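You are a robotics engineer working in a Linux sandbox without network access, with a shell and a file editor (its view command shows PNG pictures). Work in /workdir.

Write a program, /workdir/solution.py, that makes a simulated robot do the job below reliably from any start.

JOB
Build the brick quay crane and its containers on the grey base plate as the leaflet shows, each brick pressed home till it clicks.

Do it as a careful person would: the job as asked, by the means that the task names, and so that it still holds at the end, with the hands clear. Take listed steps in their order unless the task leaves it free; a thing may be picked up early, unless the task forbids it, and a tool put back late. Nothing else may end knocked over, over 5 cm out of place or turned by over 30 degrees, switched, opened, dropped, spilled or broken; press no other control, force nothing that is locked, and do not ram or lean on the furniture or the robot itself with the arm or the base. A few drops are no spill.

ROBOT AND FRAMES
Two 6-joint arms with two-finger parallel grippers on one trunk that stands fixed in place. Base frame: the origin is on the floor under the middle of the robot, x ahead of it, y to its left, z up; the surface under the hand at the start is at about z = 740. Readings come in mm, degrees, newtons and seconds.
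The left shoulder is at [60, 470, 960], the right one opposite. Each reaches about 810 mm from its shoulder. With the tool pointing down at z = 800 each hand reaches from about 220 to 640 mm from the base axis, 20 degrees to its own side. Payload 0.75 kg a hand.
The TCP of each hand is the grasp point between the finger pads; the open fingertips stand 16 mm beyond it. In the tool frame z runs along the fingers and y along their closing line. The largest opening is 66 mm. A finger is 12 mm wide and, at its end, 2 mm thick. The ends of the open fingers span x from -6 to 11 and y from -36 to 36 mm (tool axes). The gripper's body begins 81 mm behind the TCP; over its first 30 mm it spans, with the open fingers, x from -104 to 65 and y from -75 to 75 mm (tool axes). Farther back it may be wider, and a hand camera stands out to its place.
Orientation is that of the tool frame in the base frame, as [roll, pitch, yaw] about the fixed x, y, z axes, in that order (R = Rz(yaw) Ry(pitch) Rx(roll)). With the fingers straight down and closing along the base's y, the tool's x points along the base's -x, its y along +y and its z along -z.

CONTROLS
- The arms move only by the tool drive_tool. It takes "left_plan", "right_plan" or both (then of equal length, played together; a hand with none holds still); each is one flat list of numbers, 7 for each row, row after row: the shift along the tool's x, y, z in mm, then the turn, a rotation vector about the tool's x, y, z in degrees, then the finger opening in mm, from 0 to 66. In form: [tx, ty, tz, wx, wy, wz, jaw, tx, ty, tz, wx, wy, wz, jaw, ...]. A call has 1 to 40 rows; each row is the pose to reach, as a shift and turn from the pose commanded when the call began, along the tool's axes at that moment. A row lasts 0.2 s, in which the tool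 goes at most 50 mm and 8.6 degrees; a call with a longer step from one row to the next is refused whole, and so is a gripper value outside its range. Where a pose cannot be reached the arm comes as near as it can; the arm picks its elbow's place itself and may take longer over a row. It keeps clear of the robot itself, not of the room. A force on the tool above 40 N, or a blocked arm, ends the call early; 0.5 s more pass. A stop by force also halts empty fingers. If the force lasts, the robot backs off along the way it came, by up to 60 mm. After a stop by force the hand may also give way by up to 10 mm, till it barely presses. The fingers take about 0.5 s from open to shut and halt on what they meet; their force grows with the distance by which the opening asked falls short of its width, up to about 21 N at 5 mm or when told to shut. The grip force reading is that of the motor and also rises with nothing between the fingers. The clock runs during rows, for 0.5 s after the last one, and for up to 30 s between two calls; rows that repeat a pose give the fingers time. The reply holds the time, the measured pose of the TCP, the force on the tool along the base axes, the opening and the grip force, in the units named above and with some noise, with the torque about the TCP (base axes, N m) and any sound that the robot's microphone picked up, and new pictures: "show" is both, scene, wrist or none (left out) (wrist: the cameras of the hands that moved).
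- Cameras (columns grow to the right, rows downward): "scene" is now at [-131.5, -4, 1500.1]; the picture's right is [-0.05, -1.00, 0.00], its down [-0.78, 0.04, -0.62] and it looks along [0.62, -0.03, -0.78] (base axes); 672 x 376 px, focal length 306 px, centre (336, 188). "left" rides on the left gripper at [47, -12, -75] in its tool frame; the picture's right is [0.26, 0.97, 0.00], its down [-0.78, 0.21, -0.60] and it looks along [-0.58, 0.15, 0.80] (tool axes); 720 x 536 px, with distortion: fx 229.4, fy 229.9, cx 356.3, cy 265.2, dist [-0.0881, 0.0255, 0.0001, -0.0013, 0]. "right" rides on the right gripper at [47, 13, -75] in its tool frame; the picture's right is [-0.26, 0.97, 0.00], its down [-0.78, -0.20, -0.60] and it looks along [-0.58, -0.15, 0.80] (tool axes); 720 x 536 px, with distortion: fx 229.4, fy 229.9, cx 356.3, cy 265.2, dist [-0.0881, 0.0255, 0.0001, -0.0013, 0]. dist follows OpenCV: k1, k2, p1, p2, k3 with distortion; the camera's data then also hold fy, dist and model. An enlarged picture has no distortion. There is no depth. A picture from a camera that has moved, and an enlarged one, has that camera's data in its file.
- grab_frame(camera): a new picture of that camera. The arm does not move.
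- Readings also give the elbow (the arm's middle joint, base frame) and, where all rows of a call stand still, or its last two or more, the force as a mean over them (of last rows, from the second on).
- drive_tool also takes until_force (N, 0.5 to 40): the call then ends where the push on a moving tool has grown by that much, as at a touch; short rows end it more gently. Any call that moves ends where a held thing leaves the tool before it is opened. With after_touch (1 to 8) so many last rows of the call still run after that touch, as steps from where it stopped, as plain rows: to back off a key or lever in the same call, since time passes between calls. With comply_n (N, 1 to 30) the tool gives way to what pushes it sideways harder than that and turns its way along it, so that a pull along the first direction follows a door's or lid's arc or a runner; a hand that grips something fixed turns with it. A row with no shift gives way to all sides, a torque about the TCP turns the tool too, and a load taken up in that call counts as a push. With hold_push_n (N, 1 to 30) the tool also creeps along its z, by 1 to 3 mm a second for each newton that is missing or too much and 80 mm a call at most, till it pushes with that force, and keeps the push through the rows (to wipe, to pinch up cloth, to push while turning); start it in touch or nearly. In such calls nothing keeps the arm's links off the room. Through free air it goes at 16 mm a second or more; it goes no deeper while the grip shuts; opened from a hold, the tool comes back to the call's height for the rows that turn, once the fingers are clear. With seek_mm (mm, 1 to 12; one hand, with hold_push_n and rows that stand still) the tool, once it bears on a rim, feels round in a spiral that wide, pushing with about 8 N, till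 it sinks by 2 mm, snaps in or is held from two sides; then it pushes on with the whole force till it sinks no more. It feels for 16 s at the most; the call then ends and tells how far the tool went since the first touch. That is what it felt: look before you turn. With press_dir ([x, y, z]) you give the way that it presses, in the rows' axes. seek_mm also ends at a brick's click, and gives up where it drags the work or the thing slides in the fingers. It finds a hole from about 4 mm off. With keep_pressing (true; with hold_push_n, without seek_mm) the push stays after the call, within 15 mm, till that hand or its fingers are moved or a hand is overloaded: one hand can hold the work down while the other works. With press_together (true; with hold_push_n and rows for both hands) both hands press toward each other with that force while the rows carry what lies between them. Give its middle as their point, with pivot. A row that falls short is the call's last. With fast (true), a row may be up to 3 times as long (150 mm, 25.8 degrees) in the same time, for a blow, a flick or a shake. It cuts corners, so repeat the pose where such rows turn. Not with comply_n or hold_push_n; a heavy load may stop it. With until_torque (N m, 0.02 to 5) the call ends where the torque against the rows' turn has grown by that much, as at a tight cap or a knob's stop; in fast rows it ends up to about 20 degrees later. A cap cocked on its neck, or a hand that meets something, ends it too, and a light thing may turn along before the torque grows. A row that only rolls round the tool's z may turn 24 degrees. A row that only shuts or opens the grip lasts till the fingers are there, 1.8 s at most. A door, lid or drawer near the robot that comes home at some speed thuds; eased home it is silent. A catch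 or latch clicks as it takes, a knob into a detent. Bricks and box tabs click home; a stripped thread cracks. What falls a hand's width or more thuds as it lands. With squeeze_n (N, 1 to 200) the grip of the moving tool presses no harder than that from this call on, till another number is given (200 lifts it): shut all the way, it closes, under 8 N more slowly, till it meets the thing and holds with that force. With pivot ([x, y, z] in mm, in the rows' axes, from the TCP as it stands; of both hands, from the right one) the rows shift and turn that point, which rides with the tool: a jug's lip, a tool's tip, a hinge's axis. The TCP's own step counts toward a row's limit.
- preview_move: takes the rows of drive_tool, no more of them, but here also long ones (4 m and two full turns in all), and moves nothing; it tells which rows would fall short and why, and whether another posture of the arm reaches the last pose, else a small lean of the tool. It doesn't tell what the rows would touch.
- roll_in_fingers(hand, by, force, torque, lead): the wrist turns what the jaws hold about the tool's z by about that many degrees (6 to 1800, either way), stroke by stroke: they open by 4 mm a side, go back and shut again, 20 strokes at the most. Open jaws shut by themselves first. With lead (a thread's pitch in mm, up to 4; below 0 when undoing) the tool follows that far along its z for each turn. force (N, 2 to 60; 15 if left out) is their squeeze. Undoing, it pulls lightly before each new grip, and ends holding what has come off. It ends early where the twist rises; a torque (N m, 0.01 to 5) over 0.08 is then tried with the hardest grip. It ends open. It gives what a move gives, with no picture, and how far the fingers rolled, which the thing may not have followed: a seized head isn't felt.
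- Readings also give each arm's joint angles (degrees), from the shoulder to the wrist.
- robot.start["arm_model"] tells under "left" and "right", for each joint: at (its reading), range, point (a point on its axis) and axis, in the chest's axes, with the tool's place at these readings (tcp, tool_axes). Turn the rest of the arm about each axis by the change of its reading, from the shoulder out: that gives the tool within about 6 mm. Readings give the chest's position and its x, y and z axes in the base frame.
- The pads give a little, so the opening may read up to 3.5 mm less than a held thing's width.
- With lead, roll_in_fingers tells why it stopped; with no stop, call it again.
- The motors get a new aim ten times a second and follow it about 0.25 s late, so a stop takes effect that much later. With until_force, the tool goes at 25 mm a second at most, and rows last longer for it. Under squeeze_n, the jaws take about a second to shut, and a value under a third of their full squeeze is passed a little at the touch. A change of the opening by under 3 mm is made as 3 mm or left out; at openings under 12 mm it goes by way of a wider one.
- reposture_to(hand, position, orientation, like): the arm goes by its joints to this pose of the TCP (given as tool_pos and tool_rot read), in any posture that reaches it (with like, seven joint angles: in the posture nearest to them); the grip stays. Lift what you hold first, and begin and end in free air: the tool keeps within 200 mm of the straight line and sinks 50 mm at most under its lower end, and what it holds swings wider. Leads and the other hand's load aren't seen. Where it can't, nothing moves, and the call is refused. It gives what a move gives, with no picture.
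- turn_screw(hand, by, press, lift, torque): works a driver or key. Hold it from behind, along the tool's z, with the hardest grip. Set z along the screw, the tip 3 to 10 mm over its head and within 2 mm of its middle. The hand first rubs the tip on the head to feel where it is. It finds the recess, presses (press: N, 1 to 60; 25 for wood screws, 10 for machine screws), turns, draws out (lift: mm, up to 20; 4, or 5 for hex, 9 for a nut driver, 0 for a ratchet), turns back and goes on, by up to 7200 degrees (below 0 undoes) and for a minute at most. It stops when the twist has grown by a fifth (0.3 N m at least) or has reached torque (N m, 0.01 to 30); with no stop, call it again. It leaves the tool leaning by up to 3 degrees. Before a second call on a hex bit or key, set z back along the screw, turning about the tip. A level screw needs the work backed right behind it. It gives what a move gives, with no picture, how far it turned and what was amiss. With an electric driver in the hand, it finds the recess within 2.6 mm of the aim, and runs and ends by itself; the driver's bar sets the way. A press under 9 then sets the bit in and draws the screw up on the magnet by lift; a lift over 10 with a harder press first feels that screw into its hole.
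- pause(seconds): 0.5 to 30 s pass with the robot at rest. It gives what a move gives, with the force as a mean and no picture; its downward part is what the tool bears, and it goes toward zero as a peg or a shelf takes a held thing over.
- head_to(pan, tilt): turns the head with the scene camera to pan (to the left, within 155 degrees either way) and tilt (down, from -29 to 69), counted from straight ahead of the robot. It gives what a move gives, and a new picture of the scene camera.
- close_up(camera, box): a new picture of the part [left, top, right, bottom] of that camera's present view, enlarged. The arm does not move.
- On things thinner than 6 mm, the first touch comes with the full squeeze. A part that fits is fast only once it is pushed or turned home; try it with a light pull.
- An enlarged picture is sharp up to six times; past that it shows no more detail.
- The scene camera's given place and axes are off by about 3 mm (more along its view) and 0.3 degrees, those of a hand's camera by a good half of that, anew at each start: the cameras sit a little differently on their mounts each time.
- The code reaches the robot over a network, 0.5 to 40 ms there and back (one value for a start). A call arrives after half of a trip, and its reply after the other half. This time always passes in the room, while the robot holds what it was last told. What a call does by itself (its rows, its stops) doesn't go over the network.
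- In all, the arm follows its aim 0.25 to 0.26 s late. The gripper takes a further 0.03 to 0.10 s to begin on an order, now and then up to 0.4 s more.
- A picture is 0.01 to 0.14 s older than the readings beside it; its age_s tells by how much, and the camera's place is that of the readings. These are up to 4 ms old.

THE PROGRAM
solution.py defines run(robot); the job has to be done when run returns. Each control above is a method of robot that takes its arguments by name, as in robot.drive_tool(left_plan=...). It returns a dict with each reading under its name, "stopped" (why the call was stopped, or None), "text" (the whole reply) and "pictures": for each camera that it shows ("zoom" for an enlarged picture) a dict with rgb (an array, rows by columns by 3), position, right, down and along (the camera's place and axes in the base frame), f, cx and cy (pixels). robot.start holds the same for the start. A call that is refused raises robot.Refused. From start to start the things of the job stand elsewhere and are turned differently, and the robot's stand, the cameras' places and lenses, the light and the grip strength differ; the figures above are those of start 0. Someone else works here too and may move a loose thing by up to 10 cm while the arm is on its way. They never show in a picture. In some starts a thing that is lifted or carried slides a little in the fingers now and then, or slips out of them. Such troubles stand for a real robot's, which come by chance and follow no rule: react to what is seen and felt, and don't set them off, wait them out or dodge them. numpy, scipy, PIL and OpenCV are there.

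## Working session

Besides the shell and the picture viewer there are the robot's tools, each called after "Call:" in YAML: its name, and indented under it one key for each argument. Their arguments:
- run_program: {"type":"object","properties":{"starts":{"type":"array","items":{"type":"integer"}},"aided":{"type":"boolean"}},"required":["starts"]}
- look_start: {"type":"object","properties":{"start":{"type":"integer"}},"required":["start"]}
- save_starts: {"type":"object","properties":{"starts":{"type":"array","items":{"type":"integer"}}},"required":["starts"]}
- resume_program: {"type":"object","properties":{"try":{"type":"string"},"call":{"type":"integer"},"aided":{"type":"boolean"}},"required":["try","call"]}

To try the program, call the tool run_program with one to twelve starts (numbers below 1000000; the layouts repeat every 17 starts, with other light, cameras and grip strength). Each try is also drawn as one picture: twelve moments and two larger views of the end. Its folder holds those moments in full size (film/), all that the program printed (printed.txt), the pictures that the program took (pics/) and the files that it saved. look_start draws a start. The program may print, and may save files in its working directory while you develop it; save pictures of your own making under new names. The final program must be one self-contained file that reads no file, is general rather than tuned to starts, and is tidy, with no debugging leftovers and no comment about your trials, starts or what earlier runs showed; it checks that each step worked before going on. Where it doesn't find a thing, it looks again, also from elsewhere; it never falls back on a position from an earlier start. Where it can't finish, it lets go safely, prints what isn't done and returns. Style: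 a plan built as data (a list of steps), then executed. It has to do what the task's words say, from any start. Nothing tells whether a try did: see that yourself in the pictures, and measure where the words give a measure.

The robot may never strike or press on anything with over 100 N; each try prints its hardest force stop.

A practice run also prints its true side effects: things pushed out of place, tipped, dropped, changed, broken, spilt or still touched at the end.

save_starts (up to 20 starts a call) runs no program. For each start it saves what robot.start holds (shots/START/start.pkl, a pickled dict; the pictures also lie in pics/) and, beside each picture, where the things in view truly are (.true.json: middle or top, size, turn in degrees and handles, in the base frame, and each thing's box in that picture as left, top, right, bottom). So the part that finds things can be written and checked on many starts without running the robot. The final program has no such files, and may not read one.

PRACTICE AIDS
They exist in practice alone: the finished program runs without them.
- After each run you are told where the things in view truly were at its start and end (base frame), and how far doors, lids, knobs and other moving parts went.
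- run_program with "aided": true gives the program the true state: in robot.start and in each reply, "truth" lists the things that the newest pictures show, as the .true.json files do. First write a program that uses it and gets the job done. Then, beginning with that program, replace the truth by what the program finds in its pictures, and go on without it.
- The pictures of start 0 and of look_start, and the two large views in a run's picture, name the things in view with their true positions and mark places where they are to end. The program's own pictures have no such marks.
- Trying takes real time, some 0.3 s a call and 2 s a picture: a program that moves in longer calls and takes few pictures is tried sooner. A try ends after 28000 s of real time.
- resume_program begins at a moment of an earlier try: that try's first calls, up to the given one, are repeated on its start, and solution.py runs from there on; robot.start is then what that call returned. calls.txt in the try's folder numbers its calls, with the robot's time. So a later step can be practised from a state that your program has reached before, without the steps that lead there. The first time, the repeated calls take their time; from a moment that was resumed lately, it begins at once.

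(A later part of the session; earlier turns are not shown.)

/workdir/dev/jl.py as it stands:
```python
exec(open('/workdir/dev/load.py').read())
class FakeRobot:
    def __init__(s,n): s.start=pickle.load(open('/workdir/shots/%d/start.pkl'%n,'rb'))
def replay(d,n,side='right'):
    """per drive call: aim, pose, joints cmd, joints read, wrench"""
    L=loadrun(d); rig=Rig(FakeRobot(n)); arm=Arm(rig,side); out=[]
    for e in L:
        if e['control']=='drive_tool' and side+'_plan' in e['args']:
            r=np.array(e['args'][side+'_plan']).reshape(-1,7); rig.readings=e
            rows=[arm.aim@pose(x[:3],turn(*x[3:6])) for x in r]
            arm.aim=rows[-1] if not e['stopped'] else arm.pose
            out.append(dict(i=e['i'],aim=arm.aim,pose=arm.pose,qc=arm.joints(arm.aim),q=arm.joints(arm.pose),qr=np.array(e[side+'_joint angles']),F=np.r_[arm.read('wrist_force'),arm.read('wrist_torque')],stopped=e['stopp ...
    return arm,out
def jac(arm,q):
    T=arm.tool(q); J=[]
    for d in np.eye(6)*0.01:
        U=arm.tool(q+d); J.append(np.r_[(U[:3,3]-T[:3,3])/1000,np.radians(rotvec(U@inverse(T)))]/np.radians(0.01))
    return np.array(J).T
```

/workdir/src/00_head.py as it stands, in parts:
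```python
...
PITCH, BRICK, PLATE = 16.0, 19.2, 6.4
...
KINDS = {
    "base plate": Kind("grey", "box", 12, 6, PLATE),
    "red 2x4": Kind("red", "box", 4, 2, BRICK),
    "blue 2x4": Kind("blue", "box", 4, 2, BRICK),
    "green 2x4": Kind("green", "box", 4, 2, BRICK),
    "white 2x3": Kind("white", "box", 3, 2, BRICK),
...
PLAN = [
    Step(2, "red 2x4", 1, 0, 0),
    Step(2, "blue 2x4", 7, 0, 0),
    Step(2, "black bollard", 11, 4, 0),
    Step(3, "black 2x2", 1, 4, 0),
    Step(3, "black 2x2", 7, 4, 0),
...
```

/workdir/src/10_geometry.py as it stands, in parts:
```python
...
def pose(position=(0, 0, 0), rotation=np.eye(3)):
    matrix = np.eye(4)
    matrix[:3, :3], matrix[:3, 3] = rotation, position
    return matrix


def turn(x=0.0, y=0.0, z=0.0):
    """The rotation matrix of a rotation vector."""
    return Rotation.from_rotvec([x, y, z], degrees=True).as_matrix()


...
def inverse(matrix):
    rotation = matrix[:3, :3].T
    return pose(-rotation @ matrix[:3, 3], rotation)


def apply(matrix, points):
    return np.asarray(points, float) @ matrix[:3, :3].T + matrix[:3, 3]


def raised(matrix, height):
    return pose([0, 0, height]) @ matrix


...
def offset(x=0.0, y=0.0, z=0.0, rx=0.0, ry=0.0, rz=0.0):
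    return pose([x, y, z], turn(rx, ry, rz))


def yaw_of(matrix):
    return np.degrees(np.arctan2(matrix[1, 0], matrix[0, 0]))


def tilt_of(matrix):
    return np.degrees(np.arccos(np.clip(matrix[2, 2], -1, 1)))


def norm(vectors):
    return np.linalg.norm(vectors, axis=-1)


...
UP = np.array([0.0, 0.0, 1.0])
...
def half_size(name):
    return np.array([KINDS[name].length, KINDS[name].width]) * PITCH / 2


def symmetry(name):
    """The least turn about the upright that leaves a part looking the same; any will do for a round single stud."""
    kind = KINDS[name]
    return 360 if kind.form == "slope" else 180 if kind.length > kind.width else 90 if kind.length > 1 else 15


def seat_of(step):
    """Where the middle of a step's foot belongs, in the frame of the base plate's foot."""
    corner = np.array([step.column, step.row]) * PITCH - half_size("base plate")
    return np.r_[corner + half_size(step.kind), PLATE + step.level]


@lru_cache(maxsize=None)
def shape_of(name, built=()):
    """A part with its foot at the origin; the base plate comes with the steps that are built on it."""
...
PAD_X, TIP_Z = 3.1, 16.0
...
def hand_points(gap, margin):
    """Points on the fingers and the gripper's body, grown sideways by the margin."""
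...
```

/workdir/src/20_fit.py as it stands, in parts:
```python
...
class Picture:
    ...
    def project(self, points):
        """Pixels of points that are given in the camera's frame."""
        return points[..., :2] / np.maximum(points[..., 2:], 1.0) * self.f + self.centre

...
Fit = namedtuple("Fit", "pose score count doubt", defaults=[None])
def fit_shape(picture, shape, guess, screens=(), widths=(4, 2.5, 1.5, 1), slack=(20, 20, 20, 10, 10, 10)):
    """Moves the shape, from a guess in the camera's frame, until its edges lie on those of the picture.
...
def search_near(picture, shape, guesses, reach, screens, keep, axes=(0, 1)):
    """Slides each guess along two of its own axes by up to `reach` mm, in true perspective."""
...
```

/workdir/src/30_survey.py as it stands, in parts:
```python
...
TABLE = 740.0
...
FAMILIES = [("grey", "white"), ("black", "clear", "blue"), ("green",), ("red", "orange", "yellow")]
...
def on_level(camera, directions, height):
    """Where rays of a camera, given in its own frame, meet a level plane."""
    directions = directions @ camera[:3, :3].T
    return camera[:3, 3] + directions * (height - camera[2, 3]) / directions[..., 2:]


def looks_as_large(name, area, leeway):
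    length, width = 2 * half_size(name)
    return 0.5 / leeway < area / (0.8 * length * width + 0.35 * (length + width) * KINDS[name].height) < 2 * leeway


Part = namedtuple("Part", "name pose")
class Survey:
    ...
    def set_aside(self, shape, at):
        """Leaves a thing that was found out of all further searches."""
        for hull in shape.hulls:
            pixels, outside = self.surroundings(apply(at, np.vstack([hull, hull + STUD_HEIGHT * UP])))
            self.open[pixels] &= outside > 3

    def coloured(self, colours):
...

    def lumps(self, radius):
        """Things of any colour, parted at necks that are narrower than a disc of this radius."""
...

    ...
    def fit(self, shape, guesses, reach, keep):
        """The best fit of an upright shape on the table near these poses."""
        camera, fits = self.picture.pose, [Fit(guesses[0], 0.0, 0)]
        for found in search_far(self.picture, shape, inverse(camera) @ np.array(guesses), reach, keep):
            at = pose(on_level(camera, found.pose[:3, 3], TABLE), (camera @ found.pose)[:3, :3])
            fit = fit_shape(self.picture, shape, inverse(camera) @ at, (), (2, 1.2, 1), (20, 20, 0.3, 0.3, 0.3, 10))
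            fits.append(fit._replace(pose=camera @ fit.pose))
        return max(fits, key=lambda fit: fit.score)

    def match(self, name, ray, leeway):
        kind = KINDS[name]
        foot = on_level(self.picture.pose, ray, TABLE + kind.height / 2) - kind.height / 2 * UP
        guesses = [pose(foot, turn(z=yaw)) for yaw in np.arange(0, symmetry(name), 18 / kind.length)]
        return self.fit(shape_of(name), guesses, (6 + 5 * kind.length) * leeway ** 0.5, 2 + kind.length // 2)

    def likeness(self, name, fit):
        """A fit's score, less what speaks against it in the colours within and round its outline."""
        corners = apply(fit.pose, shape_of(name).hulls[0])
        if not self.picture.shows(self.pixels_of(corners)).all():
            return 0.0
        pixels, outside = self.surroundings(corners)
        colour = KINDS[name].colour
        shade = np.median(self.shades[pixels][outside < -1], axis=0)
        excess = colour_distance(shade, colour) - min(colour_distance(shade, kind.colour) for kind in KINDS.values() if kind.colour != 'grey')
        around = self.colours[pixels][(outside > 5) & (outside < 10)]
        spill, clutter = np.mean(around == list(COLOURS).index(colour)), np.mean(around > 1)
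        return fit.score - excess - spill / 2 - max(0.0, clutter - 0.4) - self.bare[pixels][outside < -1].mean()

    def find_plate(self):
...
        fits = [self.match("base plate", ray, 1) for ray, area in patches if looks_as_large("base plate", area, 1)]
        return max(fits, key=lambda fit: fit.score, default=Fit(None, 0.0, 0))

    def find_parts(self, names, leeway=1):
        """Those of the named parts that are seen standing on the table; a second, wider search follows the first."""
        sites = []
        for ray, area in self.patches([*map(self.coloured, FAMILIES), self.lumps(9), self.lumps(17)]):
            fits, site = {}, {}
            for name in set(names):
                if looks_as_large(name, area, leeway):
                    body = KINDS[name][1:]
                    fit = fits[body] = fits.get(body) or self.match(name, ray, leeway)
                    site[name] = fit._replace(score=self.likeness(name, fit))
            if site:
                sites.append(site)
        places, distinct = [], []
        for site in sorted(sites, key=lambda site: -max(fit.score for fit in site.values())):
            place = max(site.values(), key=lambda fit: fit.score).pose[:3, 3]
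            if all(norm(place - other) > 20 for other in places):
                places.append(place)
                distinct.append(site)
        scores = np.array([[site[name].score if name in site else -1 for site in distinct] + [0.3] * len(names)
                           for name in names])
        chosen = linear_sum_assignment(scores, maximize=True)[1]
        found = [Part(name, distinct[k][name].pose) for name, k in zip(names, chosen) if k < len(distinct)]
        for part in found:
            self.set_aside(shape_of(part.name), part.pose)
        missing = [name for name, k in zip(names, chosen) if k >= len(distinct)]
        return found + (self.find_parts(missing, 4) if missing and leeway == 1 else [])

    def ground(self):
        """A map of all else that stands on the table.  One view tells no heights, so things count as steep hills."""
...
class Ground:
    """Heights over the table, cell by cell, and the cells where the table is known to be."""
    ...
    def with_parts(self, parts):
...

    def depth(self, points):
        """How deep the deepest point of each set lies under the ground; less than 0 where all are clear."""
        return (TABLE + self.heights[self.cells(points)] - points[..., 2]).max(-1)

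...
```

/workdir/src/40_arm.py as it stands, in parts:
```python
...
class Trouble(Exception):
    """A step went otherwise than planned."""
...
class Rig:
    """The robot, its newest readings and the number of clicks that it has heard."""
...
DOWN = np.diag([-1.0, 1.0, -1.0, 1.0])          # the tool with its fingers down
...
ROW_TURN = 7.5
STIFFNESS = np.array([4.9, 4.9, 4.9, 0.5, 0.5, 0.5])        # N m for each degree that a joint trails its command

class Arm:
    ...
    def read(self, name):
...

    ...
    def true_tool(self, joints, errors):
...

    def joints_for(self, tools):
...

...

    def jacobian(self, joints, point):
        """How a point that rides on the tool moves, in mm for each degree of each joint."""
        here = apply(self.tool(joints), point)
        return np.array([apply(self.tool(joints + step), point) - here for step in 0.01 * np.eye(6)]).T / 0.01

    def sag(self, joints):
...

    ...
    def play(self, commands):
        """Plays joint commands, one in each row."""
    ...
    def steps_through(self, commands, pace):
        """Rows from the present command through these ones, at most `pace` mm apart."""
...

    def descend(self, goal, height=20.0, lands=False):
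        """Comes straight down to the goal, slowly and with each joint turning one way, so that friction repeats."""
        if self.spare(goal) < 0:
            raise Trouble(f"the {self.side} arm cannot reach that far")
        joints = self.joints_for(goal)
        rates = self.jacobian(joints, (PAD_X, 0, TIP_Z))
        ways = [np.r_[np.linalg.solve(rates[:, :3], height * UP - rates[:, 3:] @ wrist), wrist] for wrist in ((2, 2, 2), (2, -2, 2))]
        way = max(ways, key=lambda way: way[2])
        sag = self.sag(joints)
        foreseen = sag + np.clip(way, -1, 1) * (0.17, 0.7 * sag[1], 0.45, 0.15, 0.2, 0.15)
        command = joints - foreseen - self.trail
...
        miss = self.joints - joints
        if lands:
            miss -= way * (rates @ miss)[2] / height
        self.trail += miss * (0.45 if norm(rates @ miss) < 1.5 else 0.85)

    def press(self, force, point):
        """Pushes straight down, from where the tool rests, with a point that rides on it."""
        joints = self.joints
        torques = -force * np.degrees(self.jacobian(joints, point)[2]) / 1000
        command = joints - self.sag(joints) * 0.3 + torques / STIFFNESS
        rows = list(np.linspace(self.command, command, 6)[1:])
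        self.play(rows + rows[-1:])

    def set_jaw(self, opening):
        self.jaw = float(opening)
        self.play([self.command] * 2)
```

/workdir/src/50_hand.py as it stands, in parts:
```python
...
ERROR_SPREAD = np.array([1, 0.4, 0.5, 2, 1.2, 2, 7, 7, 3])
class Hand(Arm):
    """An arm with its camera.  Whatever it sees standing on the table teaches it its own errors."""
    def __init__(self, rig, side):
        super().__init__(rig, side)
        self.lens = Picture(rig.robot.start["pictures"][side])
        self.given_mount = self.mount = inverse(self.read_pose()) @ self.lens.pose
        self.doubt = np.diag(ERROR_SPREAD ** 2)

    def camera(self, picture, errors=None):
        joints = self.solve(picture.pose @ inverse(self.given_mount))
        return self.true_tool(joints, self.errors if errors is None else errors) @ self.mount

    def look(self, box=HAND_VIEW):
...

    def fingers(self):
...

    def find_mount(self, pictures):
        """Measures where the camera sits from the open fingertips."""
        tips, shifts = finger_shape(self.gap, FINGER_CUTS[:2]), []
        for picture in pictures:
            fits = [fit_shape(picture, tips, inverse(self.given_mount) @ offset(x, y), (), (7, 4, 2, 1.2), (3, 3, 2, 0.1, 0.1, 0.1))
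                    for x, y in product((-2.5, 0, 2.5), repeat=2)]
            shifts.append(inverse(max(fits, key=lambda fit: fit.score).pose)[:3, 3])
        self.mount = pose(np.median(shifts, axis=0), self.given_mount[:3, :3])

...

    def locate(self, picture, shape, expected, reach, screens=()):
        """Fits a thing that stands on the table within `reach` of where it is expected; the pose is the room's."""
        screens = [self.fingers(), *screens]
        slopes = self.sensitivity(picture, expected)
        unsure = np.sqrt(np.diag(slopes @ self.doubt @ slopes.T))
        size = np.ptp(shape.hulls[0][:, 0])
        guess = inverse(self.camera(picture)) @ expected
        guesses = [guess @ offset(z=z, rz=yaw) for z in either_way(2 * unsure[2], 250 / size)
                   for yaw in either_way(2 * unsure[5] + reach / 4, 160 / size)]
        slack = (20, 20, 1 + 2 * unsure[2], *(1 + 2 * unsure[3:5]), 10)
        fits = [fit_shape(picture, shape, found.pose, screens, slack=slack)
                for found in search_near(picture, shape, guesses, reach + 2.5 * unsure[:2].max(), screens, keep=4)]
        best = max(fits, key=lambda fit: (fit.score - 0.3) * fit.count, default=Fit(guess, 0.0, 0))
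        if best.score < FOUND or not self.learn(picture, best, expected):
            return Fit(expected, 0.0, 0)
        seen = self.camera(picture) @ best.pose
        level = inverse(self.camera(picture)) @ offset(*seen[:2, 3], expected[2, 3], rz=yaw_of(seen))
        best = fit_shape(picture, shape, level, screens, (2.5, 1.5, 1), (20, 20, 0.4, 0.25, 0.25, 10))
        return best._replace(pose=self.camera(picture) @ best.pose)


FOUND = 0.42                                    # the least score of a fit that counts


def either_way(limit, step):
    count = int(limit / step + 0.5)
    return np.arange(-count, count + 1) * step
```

```bash
cd /workdir && grep -v '^\.\.\.' runs/016_start2/printed.txt | tr -s ' ' | cut -c1-150; grep "mount\|touch\|^sd\|F30\|survey" runs/016_start13/printed.txt | tr -s ' '
```

```text
survey 20 18.87011957168579
mount [ 0.07 -0.02 2.75]
yellow 2x2 0.81 229 [ 1.59 -1.21 0.35 0.14 0.02 -0.29] [ 0.58 -0.05 -0.04 -1.29 -0.36 -0.91 -0.64 3.45 0.33] 1.0s
yellow 2x2 0.84 259 [ 0.98 -0.8 -0.09 0.14 0.19 -0.19] [ 0.48 -0.07 0.18 -1.43 -0.7 -1.3 -1.9 4.39 1.09] 0.2s
clear 2x2 0.66 259 [ 0.9 -0.59 -0.09 0.09 0.04 -0.06] [ 0.5 -0.08 0.2 -1.59 -0.74 -1.13 -2.68 5.04 1.23] 0.1s
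blue 2x4 0.87 99 [-0.12 -0.42 -0.07 -0.05 0.08 -0.39] [ 0.48 -0.08 0.22 -1.53 -0.77 -1.26 -2.67 4.95 1.34] 0.1s
yellow 2x2 0.75 259 [ 0.48 -0.99 0.28 -0.01 0.16 -0.17] [ 0.72 0.04 0.37 -1.4 -1.11 -1.07 -2.29 3.18 2.24] 0.1s
black 2x2 0.82 229 [ 0.74 0.04 0.24 -0.13 0.04 -0.05] [ 0.76 0.09 0.48 -1.36 -1.36 -1.07 -2.31 2.65 2.68] 0.0s
yellow 2x2 0.86 229 [-0.01 -1.07 0.06 -0.04 0.04 -0.01] [ 0.79 0.12 0.5 -1.25 -1.42 -1.07 -2.19 2.2 2.86] 0.0s
base plate 0.79 1814 [-0.09 -0.65 0.03 0.27 0.24 -0.12] [ 0.78 0.06 0.77 -1.23 -1.87 -1.13 -2.48 2.08 3.5 ] 0.5s
blue 2x4 0.76 413 [-0.64 -1.03 -0.22 -0.07 0.03 -0.23] [ 0.8 0.07 0.77 -1.18 -1.87 -1.13 -2.4 1.79 3.53] 0.1s
yellow 2x2 0.73 113 [ 0.42 -0.6 -0.05 -0.01 -0.04 0.23] [ 0.81 0.08 0.77 -1.17 -1.88 -1.15 -2.39 1.73 3.55] 0.0s
black 2x2 0.00 0 [0. 0. 0. 0. 0. 0.] [ 0.81 0.08 0.77 -1.17 -1.88 -1.15 -2.39 1.73 3.55] 0.0s
red 2x4 0.70 406 [-0.53 -0.65 -0.48 -0.03 0.07 -0.22] [ 0.85 0.05 0.84 -1.17 -1.99 -1.14 -2.44 1.55 3.76] 0.1s
blue 2x2 0.77 80 [ 0.02 -0.36 -0.09 0.01 -0.03 0.21] [ 0.86 0.06 0.84 -1.17 -1.99 -1.12 -2.44 1.5 3.76] 0.0s
black bollard 0.00 0 [0. 0. 0. 0. 0. 0.] [ 0.86 0.06 0.84 -1.17 -1.99 -1.12 -2.44 1.5 3.76] 0.0s
yellow 2x2 0.83 241 [0.71 0.56 0.08 0.06 0.01 0.02] [ 0.82 0.08 0.88 -1.16 -2.07 -1.17 -2.54 1.5 3.93] 0.1s
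blue 2x4 0.72 325 [ 0.5 -0.29 -0.23 0.28 0.08 -0.12] [ 0.84 0.07 0.93 -1.2 -2.16 -1.14 -2.65 1.39 4.08] 0.1s
yellow 2x2 0.87 259 [0.32 0.69 0.33 0.15 0.14 0.01] [ 0.82 0.09 1. -1.18 -2.32 -1.17 -2.67 1.21 4.3 ] 0.1s
yellow 2x2 0.81 257 [ 0.67 0.54 -0.07 0.08 0.09 -0.01] [ 0.8 0.09 1.02 -1.18 -2.35 -1.2 -2.7 1.2 4.39] 0.0s
yellow 2x2 0.83 253 [ 0.44 0.42 -0.5 0.05 0.04 0.28] [ 0.81 0.08 1.03 -1.17 -2.38 -1.18 -2.7 1.02 4.35] 0.0s
black 2x2 0.71 251 [-0.23 1.15 -0.23 -0.04 0. 0.46] [ 0.78 0.08 1.03 -1.15 -2.37 -1.24 -2.66 1. 4.37] 0.0s
base plate 0.66 1025 [ 0.26 -0.43 0. 0.04 0.11 -0.14] [ 0.76 0.08 1.06 -1.1 -2.41 -1.3 -2.63 0.92 4.43] 0.3s
red 2x4 0.77 266 [-0.29 -0.48 -0.44 0.16 -0.08 0.11] [ 0.77 0.07 1.08 -1.12 -2.46 -1.27 -2.71 0.81 4.46] 0.1s
white roof 0.00 0 [0. 0. 0. 0. 0. 0.] [ 0.77 0.07 1.08 -1.12 -2.46 -1.27 -2.71 0.81 4.46] 0.0s
black 2x2 0.70 259 [ 0.07 -1.28 -0.2 0.09 0.08 0.16] [ 0.86 0.07 1.08 -1.15 -2.46 -1.15 -2.54 0.44 4.44] 0.1s
black bollard 0.00 0 [0. 0. 0. 0. 0. 0.] [ 0.86 0.07 1.08 -1.15 -2.46 -1.15 -2.54 0.44 4.44] 0.0s
base plate 0.75 1650 [-1.04 -0.72 -0.17 -0.04 -0.04 -0.14] [ 0.89 0.07 1.06 -1.17 -2.44 -1.13 -2.56 0.4 4.43] 0.5s
black 2x2 0.73 249 [ 0.04 -0.76 -0.44 -0.05 0.04 0.09] [ 0.92 0.08 1.04 -1.18 -2.42 -1.07 -2.56 0.2 4.39] 0.0s
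blue slope 0.00 0 [0. 0. 0. 0. 0. 0.] [ 0.92 0.08 1.04 -1.18 -2.42 -1.07 -2.56 0.2 4.39] 0.0s
yellow 2x2 0.92 35 [-0.5 -0.39 -0.05 -0.02 -0.01 -1.06] [ 0.91 0.08 1.04 -1.17 -2.42 -1.08 -2.6 0.23 4.41] 0.0s
orange lamp 0.71 108 [ 1.17 -0.85 -0.11 0.01 -0.04 0.16] [ 0.93 0.09 1.03 -1.17 -2.42 -1.1 -2.59 0.2 4.45] 0.0s
yellow beam 0.76 45 [-0.62 -0.43 0. 0. -0.03 0.02] [ 0.94 0.09 1.03 -1.17 -2.42 -1.11 -2.58 0.22 4.46] 0.1s
sd [0.21 0.22 0.21 0.13 0.22 0.25 1.33 1.29 1.13]
free [ 1.08 -0.06 0.94] trail [ 0.02 -0.05 -0.04 -0.07 -0.01 -0.13]
free [ 0.34 -0.7 0.74] trail [-0.03 -0.11 -0.03 -0.06 -0.02 -0.22]
free [1.37 0.21 0.11] trail [ 0. -0.03 -0.2 -0.12 0.12 -0.16]
touch tip [-0.53 -0.35 0.97] lag [-0.15 -0.58 0.96 -0.06 0.01 0.56] F [-11.64 -0.53 13.8 ] [ 0.07 -0.17 -0.14]
F5 tip [-0.38 -0.35 0.92] lag [-0.15 -0.76 0.43 -0.05 0.61 0.55] F [-5.89 -0.57 20. ] [ 0.04 0.46 -0.08]
F10 tip [-0.35 -0.49 0.92] lag [-0.18 -1.12 0.25 -0.04 0.63 0.53] F [-6.46 -0.92 27.8 ] [ 0.05 0.56 -0.09]
F15 tip [-0.35 -0.49 0.82] lag [-0.18 -1.47 0.08 -0.04 0.63 0.53] F [-9.67 -0.58 30.3 ] [ 0.04 0.03 -0.12]
F20 tip [-0.4 -0.58 0.92] lag [-0.19 -1.86 -0.08 -0.04 0.66 0.42] F [-7.29 -0.17 33.8 ] [-0.07 0.32 0. ]
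 >> 33 ['stopped in row 5 (right hand): the force on the tool passed its limit at 40 N (the readings are from after the stop); the commanded pose is n
the right arm stopped: stopped in row 5 (right hand): the force on the tool passed its limit at 40 N (the readings are from after the stop); the comma
stop tip [-0.34 -1.65 1.11] lag [0. 0. 0. 0. 0. 0.] F [-4.46 -0.17 -0.1 ] [-0.07 -0.3 0.1 ]
free [-0.42 0.83 -0.09] trail [ 0.03 -0.06 -0.12 -0.16 0.18 0.01]
free [-0.46 -0.61 -1.29] trail [-0.04 -0.06 -0.01 -0.03 0.05 -0.01]
free [-0.31 0.44 -1.17] trail [ 0.01 -0.01 -0. -0.1 0.02 0.08]
touch tip [-0.07 -1.16 -0.96] lag [-0.3 0.2 0.68 0.23 0.14 0.09] F [-13.95 -0.48 6.6 ] [ 0.09 0.16 -0.03]
F5 tip [-0.05 -1.14 -0.95] lag [-0.19 -0.34 0.39 -0.09 0.18 0.13] F [-10.26 1.03 10.6 ] [0.11 0.18 0.01]
F10 tip [-0.03 -1.28 -0.95] lag [-0.24 -0.89 0.12 0.03 0.2 0.04] F [-0.88 0.15 16.2 ] [-0.1 0.41 -0.05]
F15 tip [ 0.06 -1.34 -0.96] lag [-0.21 -1.35 -0.35 -0.07 0.42 0.11] F [-8.65 -0.51 20.3 ] [ 0.04 -0.12 -0.05]
F20 tip [ 0.06 -1.33 -1.05] lag [-0.21 -1.97 -0.46 -0.06 0.25 0.11] F [ 7.6 -0.09 28.5 ] [-0.12 0.56 0.07]
F25 tip [ 0.15 -1.39 -1.05] lag [-0.18 -2.43 -0.93 -0.16 0.48 0.19] F [-14.19 0.55 32. ] [-0.01 -0.13 -0.07]
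 >> 48 ['stopped in row 5 (right hand): the force on the tool passed its limit at 41 N (the readings are from after the stop); the commanded pose is n
the right arm stopped: stopped in row 5 (right hand): the force on the tool passed its limit at 41 N (the readings are from after the stop); the comma
stop tip [ 0.03 -1.06 -1.06] lag [0. 0. 0. 0. 0. 0.] F [-2.29 0.93 3.1 ] [-0.07 -0.28 0.04]
free [-0.32 0.56 0.44] trail [-0.01 0.08 -0.24 -0.15 0.38 -0.01]
free [-1.09 -1.05 0.08] trail [-0.07 -0.05 0.03 -0.09 0.17 -0.06]
free [-0.48 0.63 -0.53] trail [-0.04 -0.07 0.14 -0.07 0.07 -0. ]
touch tip [1.53 0.72 2.02] lag [-0.02 -0.12 0.92 -0.05 -0.11 0.16] F [-16.9 0. 8.6] [ 0.05 -0.13 -0.01]
F5 tip [1.69 0.65 1.99] lag [-0.01 -0.58 0.11 -0.16 0.26 0.18] F [-17.65 0.23 13.6 ] [ 0.06 -0.26 0. ]
F10 tip [1.82 0.58 1.98] lag [-0.04 -1.19 -0.29 -0.03 0.07 0.15] F [-1.67 -1.45 19.5 ] [ 0.04 0.46 -0.01]
F15 tip [1.78 0.47 1.89] lag [-0.02 -1.83 -0.63 -0.21 -0.16 0.32] F [-9.55 0.03 24.4 ] [-0.11 -0.2 0.06]
F20 tip [1.81 0.4 1.91] lag [-0. -2.5 -0.87 -0.31 -0.54 0.32] F [ 5.45 -0.33 30.7 ] [0.05 0.42 0. ]
F25 tip [1.8 0.38 1.9 ] lag [-0.04 -3.14 -1.22 -0.11 -0.76 0.14] F [ 5.22 -0.32 33.1 ] [0.04 0.43 0.01]
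F30 tip [1.76 0.27 1.91] lag [-0.02 -3.79 -1.56 -0.29 -0.98 0.3 ] F [-5.93 0.45 37. ] [-0.04 -0.27 0.02]
F15 tip [1.64 0.52 1.99] lag [-0.01 -1.87 -0.57 -0.21 -0.18 0.33] F [-9.57 0.35 22. ] [-0.07 0.05 0.05]
F0 tip [1.78 0.66 1.98] lag [-0.04 0.08 0.43 0.02 0.49 -0. ] F [-15.37 -0.55 10. ] [ 0.12 0.36 -0.02]
free [ 0.04 -0.93 0.79] trail [ 0.05 0.11 -0.36 -0.49 0.3 -0.16]
free [-0.88 -0.32 -0.62] trail [ 0. 0.05 -0.15 -0.34 0.09 -0.08]
free [ 0.13 -0.51 0.29] trail [-0.04 -0.03 -0.01 -0.24 -0.1 -0.12]
touch tip [0.35 0.06 1.96] lag [-0.27 -0.25 0.75 0.21 0.33 0.15] F [-16.18 1.42 14.6 ] [-0.14 -0.14 -0.19]
F5 tip [0.36 0.07 1.95] lag [-0.26 -0.66 0.43 0.29 0.55 0.21] F [-12.27 1.09 17.4 ] [-0.08 -0.04 -0.15]
F10 tip [ 0.42 -0.01 1.93] lag [-0.3 -1.01 0.02 0.43 0.92 0.3 ] F [-17.35 1.38 22.2 ] [-0.23 -0.16 -0.17]
F15 tip [ 0.47 -0.1 1.93] lag [-0.31 -1.51 -0.11 0.63 0.89 0.24] F [-13.26 0.22 29.8 ] [-0.15 -0.08 -0.13]
F20 tip [ 0.53 -0.18 1.93] lag [-0.32 -1.96 -0.34 0.77 1. 0.23] F [-4.08 -2.53 33.2 ] [0.01 0.37 0.06]
F25 tip [ 0.44 -0.24 1.93] lag [-0.33 -2.43 -0.53 0.92 1.08 0.22] F [-11.12 0.41 37.5 ] [-0.2 0.24 0.04]
 >> 79 ['stopped in row 3 (right hand): the force on the tool passed its limit at 40 N (the readings are from after the stop); the commanded pose is n
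the right arm stopped: stopped in row 3 (right hand): the force on the tool passed its limit at 40 N (the readings are from after the stop); the comma
stop tip [0.3 0.15 2.02] lag [0. 0. 0. 0. 0. 0.] F [-0.27 0.42 0.8 ] [-0.17 -0.22 -0.07]
survey 20 17.96259379386902
mount [ 0.74 0.95 -0.55]
sd [0.2 0.2 0.21 0.15 0.22 0.27 1.15 1.2 1.04]
touch tip [ 0.36 -0.61 0.62] lag [-0.3 -0.27 0.77 0.2 0.07 0.17] F [-12.11 -0.69 8.7 ] [ 0.11 -0.16 -0.1 ]
touch tip [-0.4 -0.55 0.04] lag [-0.3 -0.11 1.24 0.3 -0.19 0.32] F [-21.03 -0.27 7.2 ] [ 0.12 -0.21 -0.04]
F30 tip [-0.22 -0.42 -0. ] lag [-0.23 -3.24 -1.09 -0.05 0.45 0.14] F [ 8.91 0.37 35.1 ] [ 0.08 0.68 -0.13]
touch tip [1.57 1.05 2.4 ] lag [-0.07 -0.17 0.7 -0.08 0.31 0.23] F [-14.83 -0.69 11.9 ] [-0.03 0.15 0.04]
F30 tip [1.71 1.12 2.38] lag [-0.04 -3.67 -1.53 -0.31 -0.68 0.11] F [-10.05 0.05 37.6 ] [ 0.11 0.13 -0.06]
touch tip [ 0.62 -0.74 2.2 ] lag [-0.24 -0.33 0.92 0.2 0.05 0.36] F [-16.56 0.54 11.2 ] [-0.04 -0.16 -0.2 ]
```

```bash
cd /workdir
python3 - <<'E'
s=open('/workdir/src/40_arm.py').read()
s=s.replace("[4.9, 4.9, 4.9, 0.5, 0.5, 0.5])        #","[4.9, 4.9, 4.9, 2.0, 2.0, 2.0])        #")
s=s.replace("height=20.0, lands","height=25.0, lands")
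s=s.replace('''        shares = np.r_[np.arange(height, 3, -2.5), 2, 1, 0.3, 0] / height
        self.play(self.steps_through([command + way], 15) + [command + share * way for share in shares])
''','''        self.play(self.steps_through([command + way], 15) + [command + share * way for share in np.linspace(0.9, 0, 10)])
''')
i=s.index("    def press(self"); j=s.index("    def set_jaw")
s=s[:i]+'''    def press(self, force, point):
        """Pushes straight down, from where the tool rests, with a point that rides on it."""
        joints = self.joints
        torques = -force * np.degrees(self.jacobian(joints, point)[2]) / 1000
        friction = 0.7 * self.sag(joints) * (force > 0)
        rows = list(np.linspace(self.command, joints - self.sag(joints) + friction + torques / STIFFNESS, 6)[1:])
        self.play(rows + rows[-1:])

'''+s[j:]
s=s.replace('''    def jacobian(self''','''    def drawn_in(self, tool, reach=597.0):
        """The pose, shifted level toward the shoulder as far as it takes to be within reach."""
        wrist = apply(tool, (0, 0, -self.lengths[2])) - self.shoulder - self.errors[6:]
        excess = max(0.0, norm(wrist[:2]) - np.sqrt(reach ** 2 - wrist[2] ** 2))
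        return pose(-excess * wrist * (1, 1, 0) / norm(wrist[:2])) @ tool

    def line(self, first, last, count):
        """Poses along a straight line, turning the way that the wrist can."""
        places = np.linspace(first[:3, 3], last[:3, 3], count + 1)[1:]
        postures = np.linspace(self.joints_for(first), self.joints_for(last), count + 1)[1:]
        return [self.drawn_in(pose(place, self.true_tool(joints, self.errors)[:3, :3]), 602.0)
                for place, joints in zip(places, postures)]

    def jacobian(self''')
open('/workdir/src/40_arm.py','w').write(s)

s=open('/workdir/src/30_survey.py').read()
i=s.index("    def match(self"); j=s.index("    def likeness")
s=s[:i]+'''    def match(self, name, ray, leeway, built=()):
        kind = KINDS[name]
        foot = on_level(self.picture.pose, ray, TABLE + kind.height / 2) - kind.height / 2 * UP
        guesses = [pose(foot, turn(z=yaw)) for yaw in np.arange(0, 360 if built else symmetry(name), 18 / kind.length)]
        return self.fit(shape_of(name, built), guesses, (6 + 5 * kind.length) * leeway ** 0.5, 2 + kind.length // 2)

'''+s[j:]
i=s.index("    def find_plate(self"); j=s.index("    def find_parts")
s=s[:i]+'''    def find_plate(self, built):
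        """The base plate with these steps built on it."""
        patches = self.patches([self.coloured(FAMILIES[0]), self.lumps(30)])
        leeway = 2 if built else 1
        fits = [self.match("base plate", ray, leeway, built) for ray, area in patches if looks_as_large("base plate", area, leeway)]
        best = max(fits, key=lambda fit: (fit.score - 0.3) * fit.count, default=None)
        if best is None or best.score < FOUND:
            return None
        self.set_aside(shape_of("base plate", built), best.pose)
        return best.pose

'''+s[j:]
s=s.replace("fits.append(fit._replace(pose=camera @ fit.pose))","fits.append(fit._replace(pose=standing(camera @ fit.pose)))")
s=s.replace('''def looks_as_large''','''def standing(matrix):
    """The nearest pose that is upright on the table."""
    return offset(*matrix[:2, 3], TABLE, rz=yaw_of(matrix))


def looks_as_large''')
s=s.replace('''        return (TABLE + self.heights[self.cells(points)] - points[..., 2]).max(-1)''','''        heights = self.heights[self.cells(points)]
        return np.where(heights > 0, TABLE + heights - points[..., 2], -np.inf).max(-1)''').replace("lies under the ground;","lies in what stands on the table;")
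open('/workdir/src/30_survey.py','w').write(s)

s=open('/workdir/src/50_hand.py').read()
s=s.replace('''FOUND = 0.42                                    # the least score of a fit that counts


''','')
s=s.replace('''

def either_way''','''
    def look_at_load(self):
        name, held = self.load
        pixels = self.lens.project(apply(inverse(self.mount) @ held, shape_of(name).hulls[0]))
        return self.look(np.clip([pixels.min(0) - 16, pixels.max(0) + 22], 0, self.lens.size).ravel())

    def measure_load(self):
        """Finds where the held part sits.  The pads leave it free to slide along them and to pitch."""
        if self.gap < 8:
            raise Trouble(f"the {self.load.name} has left the fingers")
        name, picture, screens = self.load.name, self.look_at_load(), [self.fingers()]
        shape, spin = shape_of(name), 3 if name == "black drum" else 0.4

        def best_fit(guesses, reach, slack):
            fits = [fit_shape(picture, shape, found.pose, screens, (6, 4, 2.5, 1.5), slack)
                    for found in search_near(picture, shape, guesses, reach, screens, keep=3, axes=(0, 2))]
            return max(fits, key=lambda fit: fit.score, default=Fit(guesses[0], 0.0, 0))

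        guess = inverse(self.mount) @ self.load.pose
        fit = best_fit([guess @ offset(y=y) for y in (-0.8, 0, 0.8)], 2.5, (2, 1, 1, 0.4, 1, spin))
        if fit.score < FOUND:
            slid = best_fit([guess @ offset(ry=pitch) for pitch in either_way(24, 3)], 12, (3, 1, 3, 0.4, 4, spin))
            fit = slid if slid.score > fit.score + 0.08 else fit
        self.load = Part(name, self.mount @ fit.pose)
        return fit


def either_way''')
s=s.replace('''        self.doubt = np.diag(ERROR_SPREAD ** 2)
''','''        self.doubt = np.diag(ERROR_SPREAD ** 2)
        self.load = None                        # the held part, in the tool's frame
        self.practised = False
''')
s=s.replace("def locate(self, picture, shape, expected, reach, screens=()):","def locate(self, picture, shape, expected, reach):").replace("        screens = [self.fingers(), *screens]\n","        screens = self.screens()\n")
s=s.replace('''    def find_mount''','''    def screens(self):
        return [self.fingers()] + ([(shape_of(self.load.name), inverse(self.mount) @ self.load.pose)] if self.load else [])

    def find_mount''')
s=s.replace('''        seen = self.camera(picture) @ best.pose
        level = inverse(self.camera(picture)) @ offset(*seen[:2, 3], expected[2, 3], rz=yaw_of(seen))
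''','''        level = inverse(self.camera(picture)) @ standing(self.camera(picture) @ best.pose)
''')
open('/workdir/src/50_hand.py','w').write(s)

s=open('/workdir/src/10_geometry.py').read()
s=s.replace('''@lru_cache(maxsize=None)
def shape_of''','''def cells_of(step):
    kind = KINDS[step.kind]
    return set(product(range(step.column, step.column + kind.length), range(step.row, step.row + kind.width)))


def studs_under(step):
    """The studs that hold a step's part, in the frame of its foot."""
    below = [cells_of(other) for other in PLAN if abs(other.level + KINDS[other.kind].height - step.level) < 0.1]
    cells = np.array(sorted(cells_of(step) & set().union(*below) if below else cells_of(step)))
    return np.c_[(cells - (step.column, step.row) + 0.5) * PITCH - half_size(step.kind), np.zeros(len(cells))]


@lru_cache(maxsize=None)
def shape_of''')
open('/workdir/src/10_geometry.py','w').write(s)
E
cat > src/60_planner.py <<'E'
# ---------------------------------------------------------------------------------------------- choosing grasps

HOVER = 55.0
LEANS = (0, 6, -6, 12, -12, 18, -18, 24, -24, 30, -30, 36, -36, 42, -42, 48, -48)
RELAY_COST = 2.5

# A hand takes the part that stands at `source` by a grasp (the tool's pose in the part's frame) to `target`.
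Carry = namedtuple("Carry", "hand source grasp target")


def opening_for(name):
    return KINDS[name].width * PITCH + 16


def is_flat(name):
    return KINDS[name].height == PLATE


def grasps_of(name, along, rolls):
    """Grasps across the part's width, with their leans and rolls.  A flat part is taken right down at the table."""
    tip = 0.0 if is_flat(name) else 6.0
    half = (KINDS[name].height - tip) / 2
    along = 5.0 if KINDS[name].form == "slope" else along
    options = np.array(list(product((0, 180), LEANS, (0,) if is_flat(name) else rolls)))
    grasps = []
    for flip, lean, roll in options:
        height = tip + half * np.cos(np.radians(lean)) + 5.1 * np.sin(np.radians(abs(lean))) + 0.15 * abs(roll)
        grasps.append(offset(along, 0, height, rz=flip) @ offset(rx=roll) @ offset(ry=lean) @ DOWN @ offset(-PAD_X, 0, half - TIP_Z))
    return np.array(grasps), np.abs(options[:, 1]), np.abs(options[:, 2])


def turned(name, matrix, span=360):
    """The poses in which the part stands just as it does in this one."""
    return matrix @ np.array([offset(rz=yaw) for yaw in range(0, span, symmetry(name))])


def tool_costs(hand, tools, gap, ground):
    """What speaks against working at each of these poses: joints near their limits, and things in the way."""
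    spare = np.minimum(hand.spare(tools), hand.spare(raised(tools, HOVER)) + 3)
    costs = np.where(spare > 4, 0.02 * np.maximum(12 - spare, 0) ** 2, np.inf)
    usable = tools[spare > 4]
    for margin, weight, most in ((2, 0.4, 40), (8, 0.08, 10)):
        points = hand_points(gap, margin) @ usable[:, :3, :3].transpose(0, 2, 1) + usable[:, None, :3, 3]
        costs[spare > 4] += weight * np.clip(ground.depth(points), 0, most)
    return costs


def best_picks(hand, name, places, grasps, ground):
    """For each place and grasp: the least cost of taking the part, and the part's pose that goes with it."""
    sources = turned(name, places[:, None])
    costs = tool_costs(hand, sources[:, :, None] @ grasps, opening_for(name), ground)
    return costs.min(1), np.take_along_axis(sources, costs.argmin(1)[..., None, None], 1)


def free_places(name, ground, near, count=40):
    """Poses with room for the part and the fingers on the bare table, as close as may be to all the points `near`."""
    spots = np.mgrid[220:700:20, -600:500:20].reshape(2, -1).T
    spine = np.linspace(-1, 1, 9)[:, None] * np.r_[np.ptp(half_size(name)), 0, 0]
    yaws = range(0, symmetry(name), 20)
    places = []
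    for yaw in yaws:
        room = ground.room[ground.cells(spots[:, None] + (spine @ turn(z=yaw).T)[:, :2])].min(1) - half_size(name)[1]
        costs = norm(spots[:, None] - np.array(near)[:, :2]).max(1) + 4 * np.maximum(35 - room, 0)
        places += [offset(*spots[k], TABLE, rz=yaw) for k in np.argsort(costs) if room[k] > 14][:count]
    return np.array(places).reshape(-1, 4, 4)


def plan_carries(hands, step, part, plate, ground):
    """The cheapest way of a loose part to its seat, with its cost: one carry, or two by way of a free place."""
    name, gap = part.name, opening_for(part.name)
    grasps, leans, _ = grasps_of(name, studs_under(step).mean(0)[0], (0,))
    seats = turned(name, plate @ pose(seat_of(step)), 180)
    tools = seats[:, None] @ grasps
    # The camera sees more of the studs from over the plate's middle.
    outlook = norm((tools @ (47, 0, 0, 1) - plate[:, 3])[..., :2]) / 150

    def last_carries(places):
        """The cost and the carry from each place to the seat."""
        best = [(np.inf, None)] * len(places)
        for hand in hands:
            placing = tool_costs(hand, tools, gap - 4, ground) + outlook + (leans / 13) ** 2
            good = np.argsort(placing.min(0))[:len(grasps) if len(places) == 1 else 6]
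            costs, sources = best_picks(hand, name, places, grasps[good], ground)
            costs += placing.min(0)[good]
            for i, k in enumerate(costs.argmin(1)):
                if costs[i, k] < best[i][0]:
                    best[i] = costs[i, k], Carry(hand, sources[i, k], grasps[good[k]], seats[placing[:, good[k]].argmin()])
        return best

    (cost, carry), = last_carries(part.pose[None])
    carries = [carry]
    if cost > RELAY_COST + outlook.min():
        shoulders = [hand.shoulder for hand in hands]
        places = np.vstack([free_places(name, ground, near, 8) for near in (shoulders, *([s, plate[:3, 3]] for s in shoulders))])
        onward = last_carries(places)
        loose, leans, rolls = grasps_of(name, 0.0, (0, 7, -7, 14, -14))
        for hand in hands:
            (picking,), (sources,) = best_picks(hand, name, part.pose[None], loose, ground)
            picking += RELAY_COST + (leans / 30) ** 2 + (rolls / 8) ** 2
            good = np.argsort(picking)[:8]
            costs = picking[good] + tool_costs(hand, places[:, None] @ loose[good], gap, ground) + [[c] for c, _ in onward]
            i, k = np.unravel_index(costs.argmin(), costs.shape)
            if costs[i, k] < cost:
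                cost, carries = costs[i, k], [Carry(hand, sources[good[k]], loose[good[k]], places[i]), onward[i][1]]
    return cost, carries


E
cat > dev/t12.py <<'E'
exec(open('/workdir/dev/jl.py').read())
def one(n):
    h,t,parts=pickle.load(open('/workdir/dev/ground%d.pkl'%n,'rb')); G=Ground(h,t); parts=[Part(a,standing(b)) for a,b in parts]; P=parts.pop().pose
    if P[1,0]>0: P=P@offset(rz=180)
    rig=Rig(FakeRobot(n)); hands=[Hand(rig,s) for s in ('left','right')]; built=[Part('base plate',P)]; out=[]; t0=time.time()
    for step in PLAN:
        R=[(plan_carries(hands,step,p,P,G.with_parts(built+[q for q in parts if q is not p])),p) for p in parts if p.name==step.kind]
        (c,C),p=min(R,key=lambda r:r[0][0]); parts=[q for q in parts if q is not p]; built.append(Part(step.kind,P@pose(seat_of(step))))
        d=lambda k:'%s%s'%(k.hand.side[0].upper(),'%d'%round(tilt_of(k.grasp@DOWN)) if tilt_of(k.grasp@DOWN)>1 else '')+('r' if abs(k.grasp[2,1])>.01 else '')
        out.append(('>'.join(map(d,C)) if C[0] else 'NONE')+('(%s %.0f)'%(step.kind,c) if c>(2.6 if len(C)==1 else 6.5) else ''))
    return '%2d %.0fs '%(n,time.time()-t0)+' '.join(out)
if __name__=='__main__':
    from multiprocessing import Pool
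    with Pool(2) as P:
        for r in P.imap(one,[int(a) for a in sys.argv[1:]] or range(17)): print(r)
E
OMP_NUM_THREADS=1 python3 dev/t12.py
```

```text
 0 4s R15r>R(red 2x4 7) R R R6 L36>R L12 R12 R6 R R6 L6>R L>R6 R6 L6>R R L24>R L>R6 L12>R R
 1 5s R R L6>R L12 L18>R L6 R6 R6 R R6 L33r>R(yellow 2x2 8) L42(yellow beam 29) R6 L>R R L>R L25r>R6 L>R L>R
 2 2s R18(red 2x4 3) R R6 R12 R L6 L25r>R R6 R R6 R L>R R24(blue 2x2 4) L>R R R24>R(white roof 21) L18 L>R L12>R
 3 3s R R R R R12 L18(green 2x4 3) R R R R L18>R L>R R L12>R R L30>R L30>R L>R R36>R
 4 5s R18r>R R L30>R6 R12 R6 L>R L>R R12 R6 R6 L37r>R6 L>L48(yellow beam 17) R12 L12>R6 R6(clear 2x2 4) L>R6 L19r>L30(blue slope 10) R12(black drum 5) L>R6
 5 2s R R R18(black bollard 3) L12 L38r>R(black 2x2 8) L L>R6 R6 R R6 R12 L18 R6 L18 R L>R R42r>R6(blue slope 8) L>R R12
 6 2s R R R12 R R12 L12 R12 R R R L12>R L>R6 R L>R6 R L>R6 R L24>R L>R
 7 5s R R L>R R12 R12 L6>R6 R R R L>R NONE(yellow 2x2 inf) L>R R L>R R R18 NONE(blue slope inf) L>R L>R
 8 5s R R6 R R6 L>R L>R L30>R R6 R R6 L15r>R L36>R R6 L>R R L>R R>R6 R19r>R R12
 9 2s R R L>R R L>R R R R R R R R6 R R R R R6 R18(black drum 3) NONE(orange lamp inf)
10 3s NONE(red 2x4 inf) R L42>R6(black bollard 22) L6 R12 L L>R6 L6 R6 R>L6 R18 L18 R24>L6 L18 R42>R6 L>R12 L12 L18 L>R6
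11 1s R R R R R L19r>R R R R R R R R R48r>R(red 2x2 24) R R R R R6
12 2s R R L>R R6 L>R L18 R19r>R R6 R R6 L18>R L18 R6 L>R R R R18(blue slope 3) L>R R
13 2s R30>R R R R R12 L6 L18>R R R R L24>R L30(yellow beam 7) R18(blue 2x2 3) L>R R R6 L18 R12 L>R
14 3s R12 R L42r>R(black bollard 7) R R12 R6 L>R R R R6 L12>R L12>R R L37r>R R24>R R18 R R R
15 2s R R R R R6 L>R R50r>R(white 2x3 10) R R R6 R18(yellow 2x2 3) R12 R L>R R R R R12 R
16 2s R R R R R6 L18 L>R R R R R12 L>R R R12(red 2x2 4) R R12 L7r>R R R42>R
```

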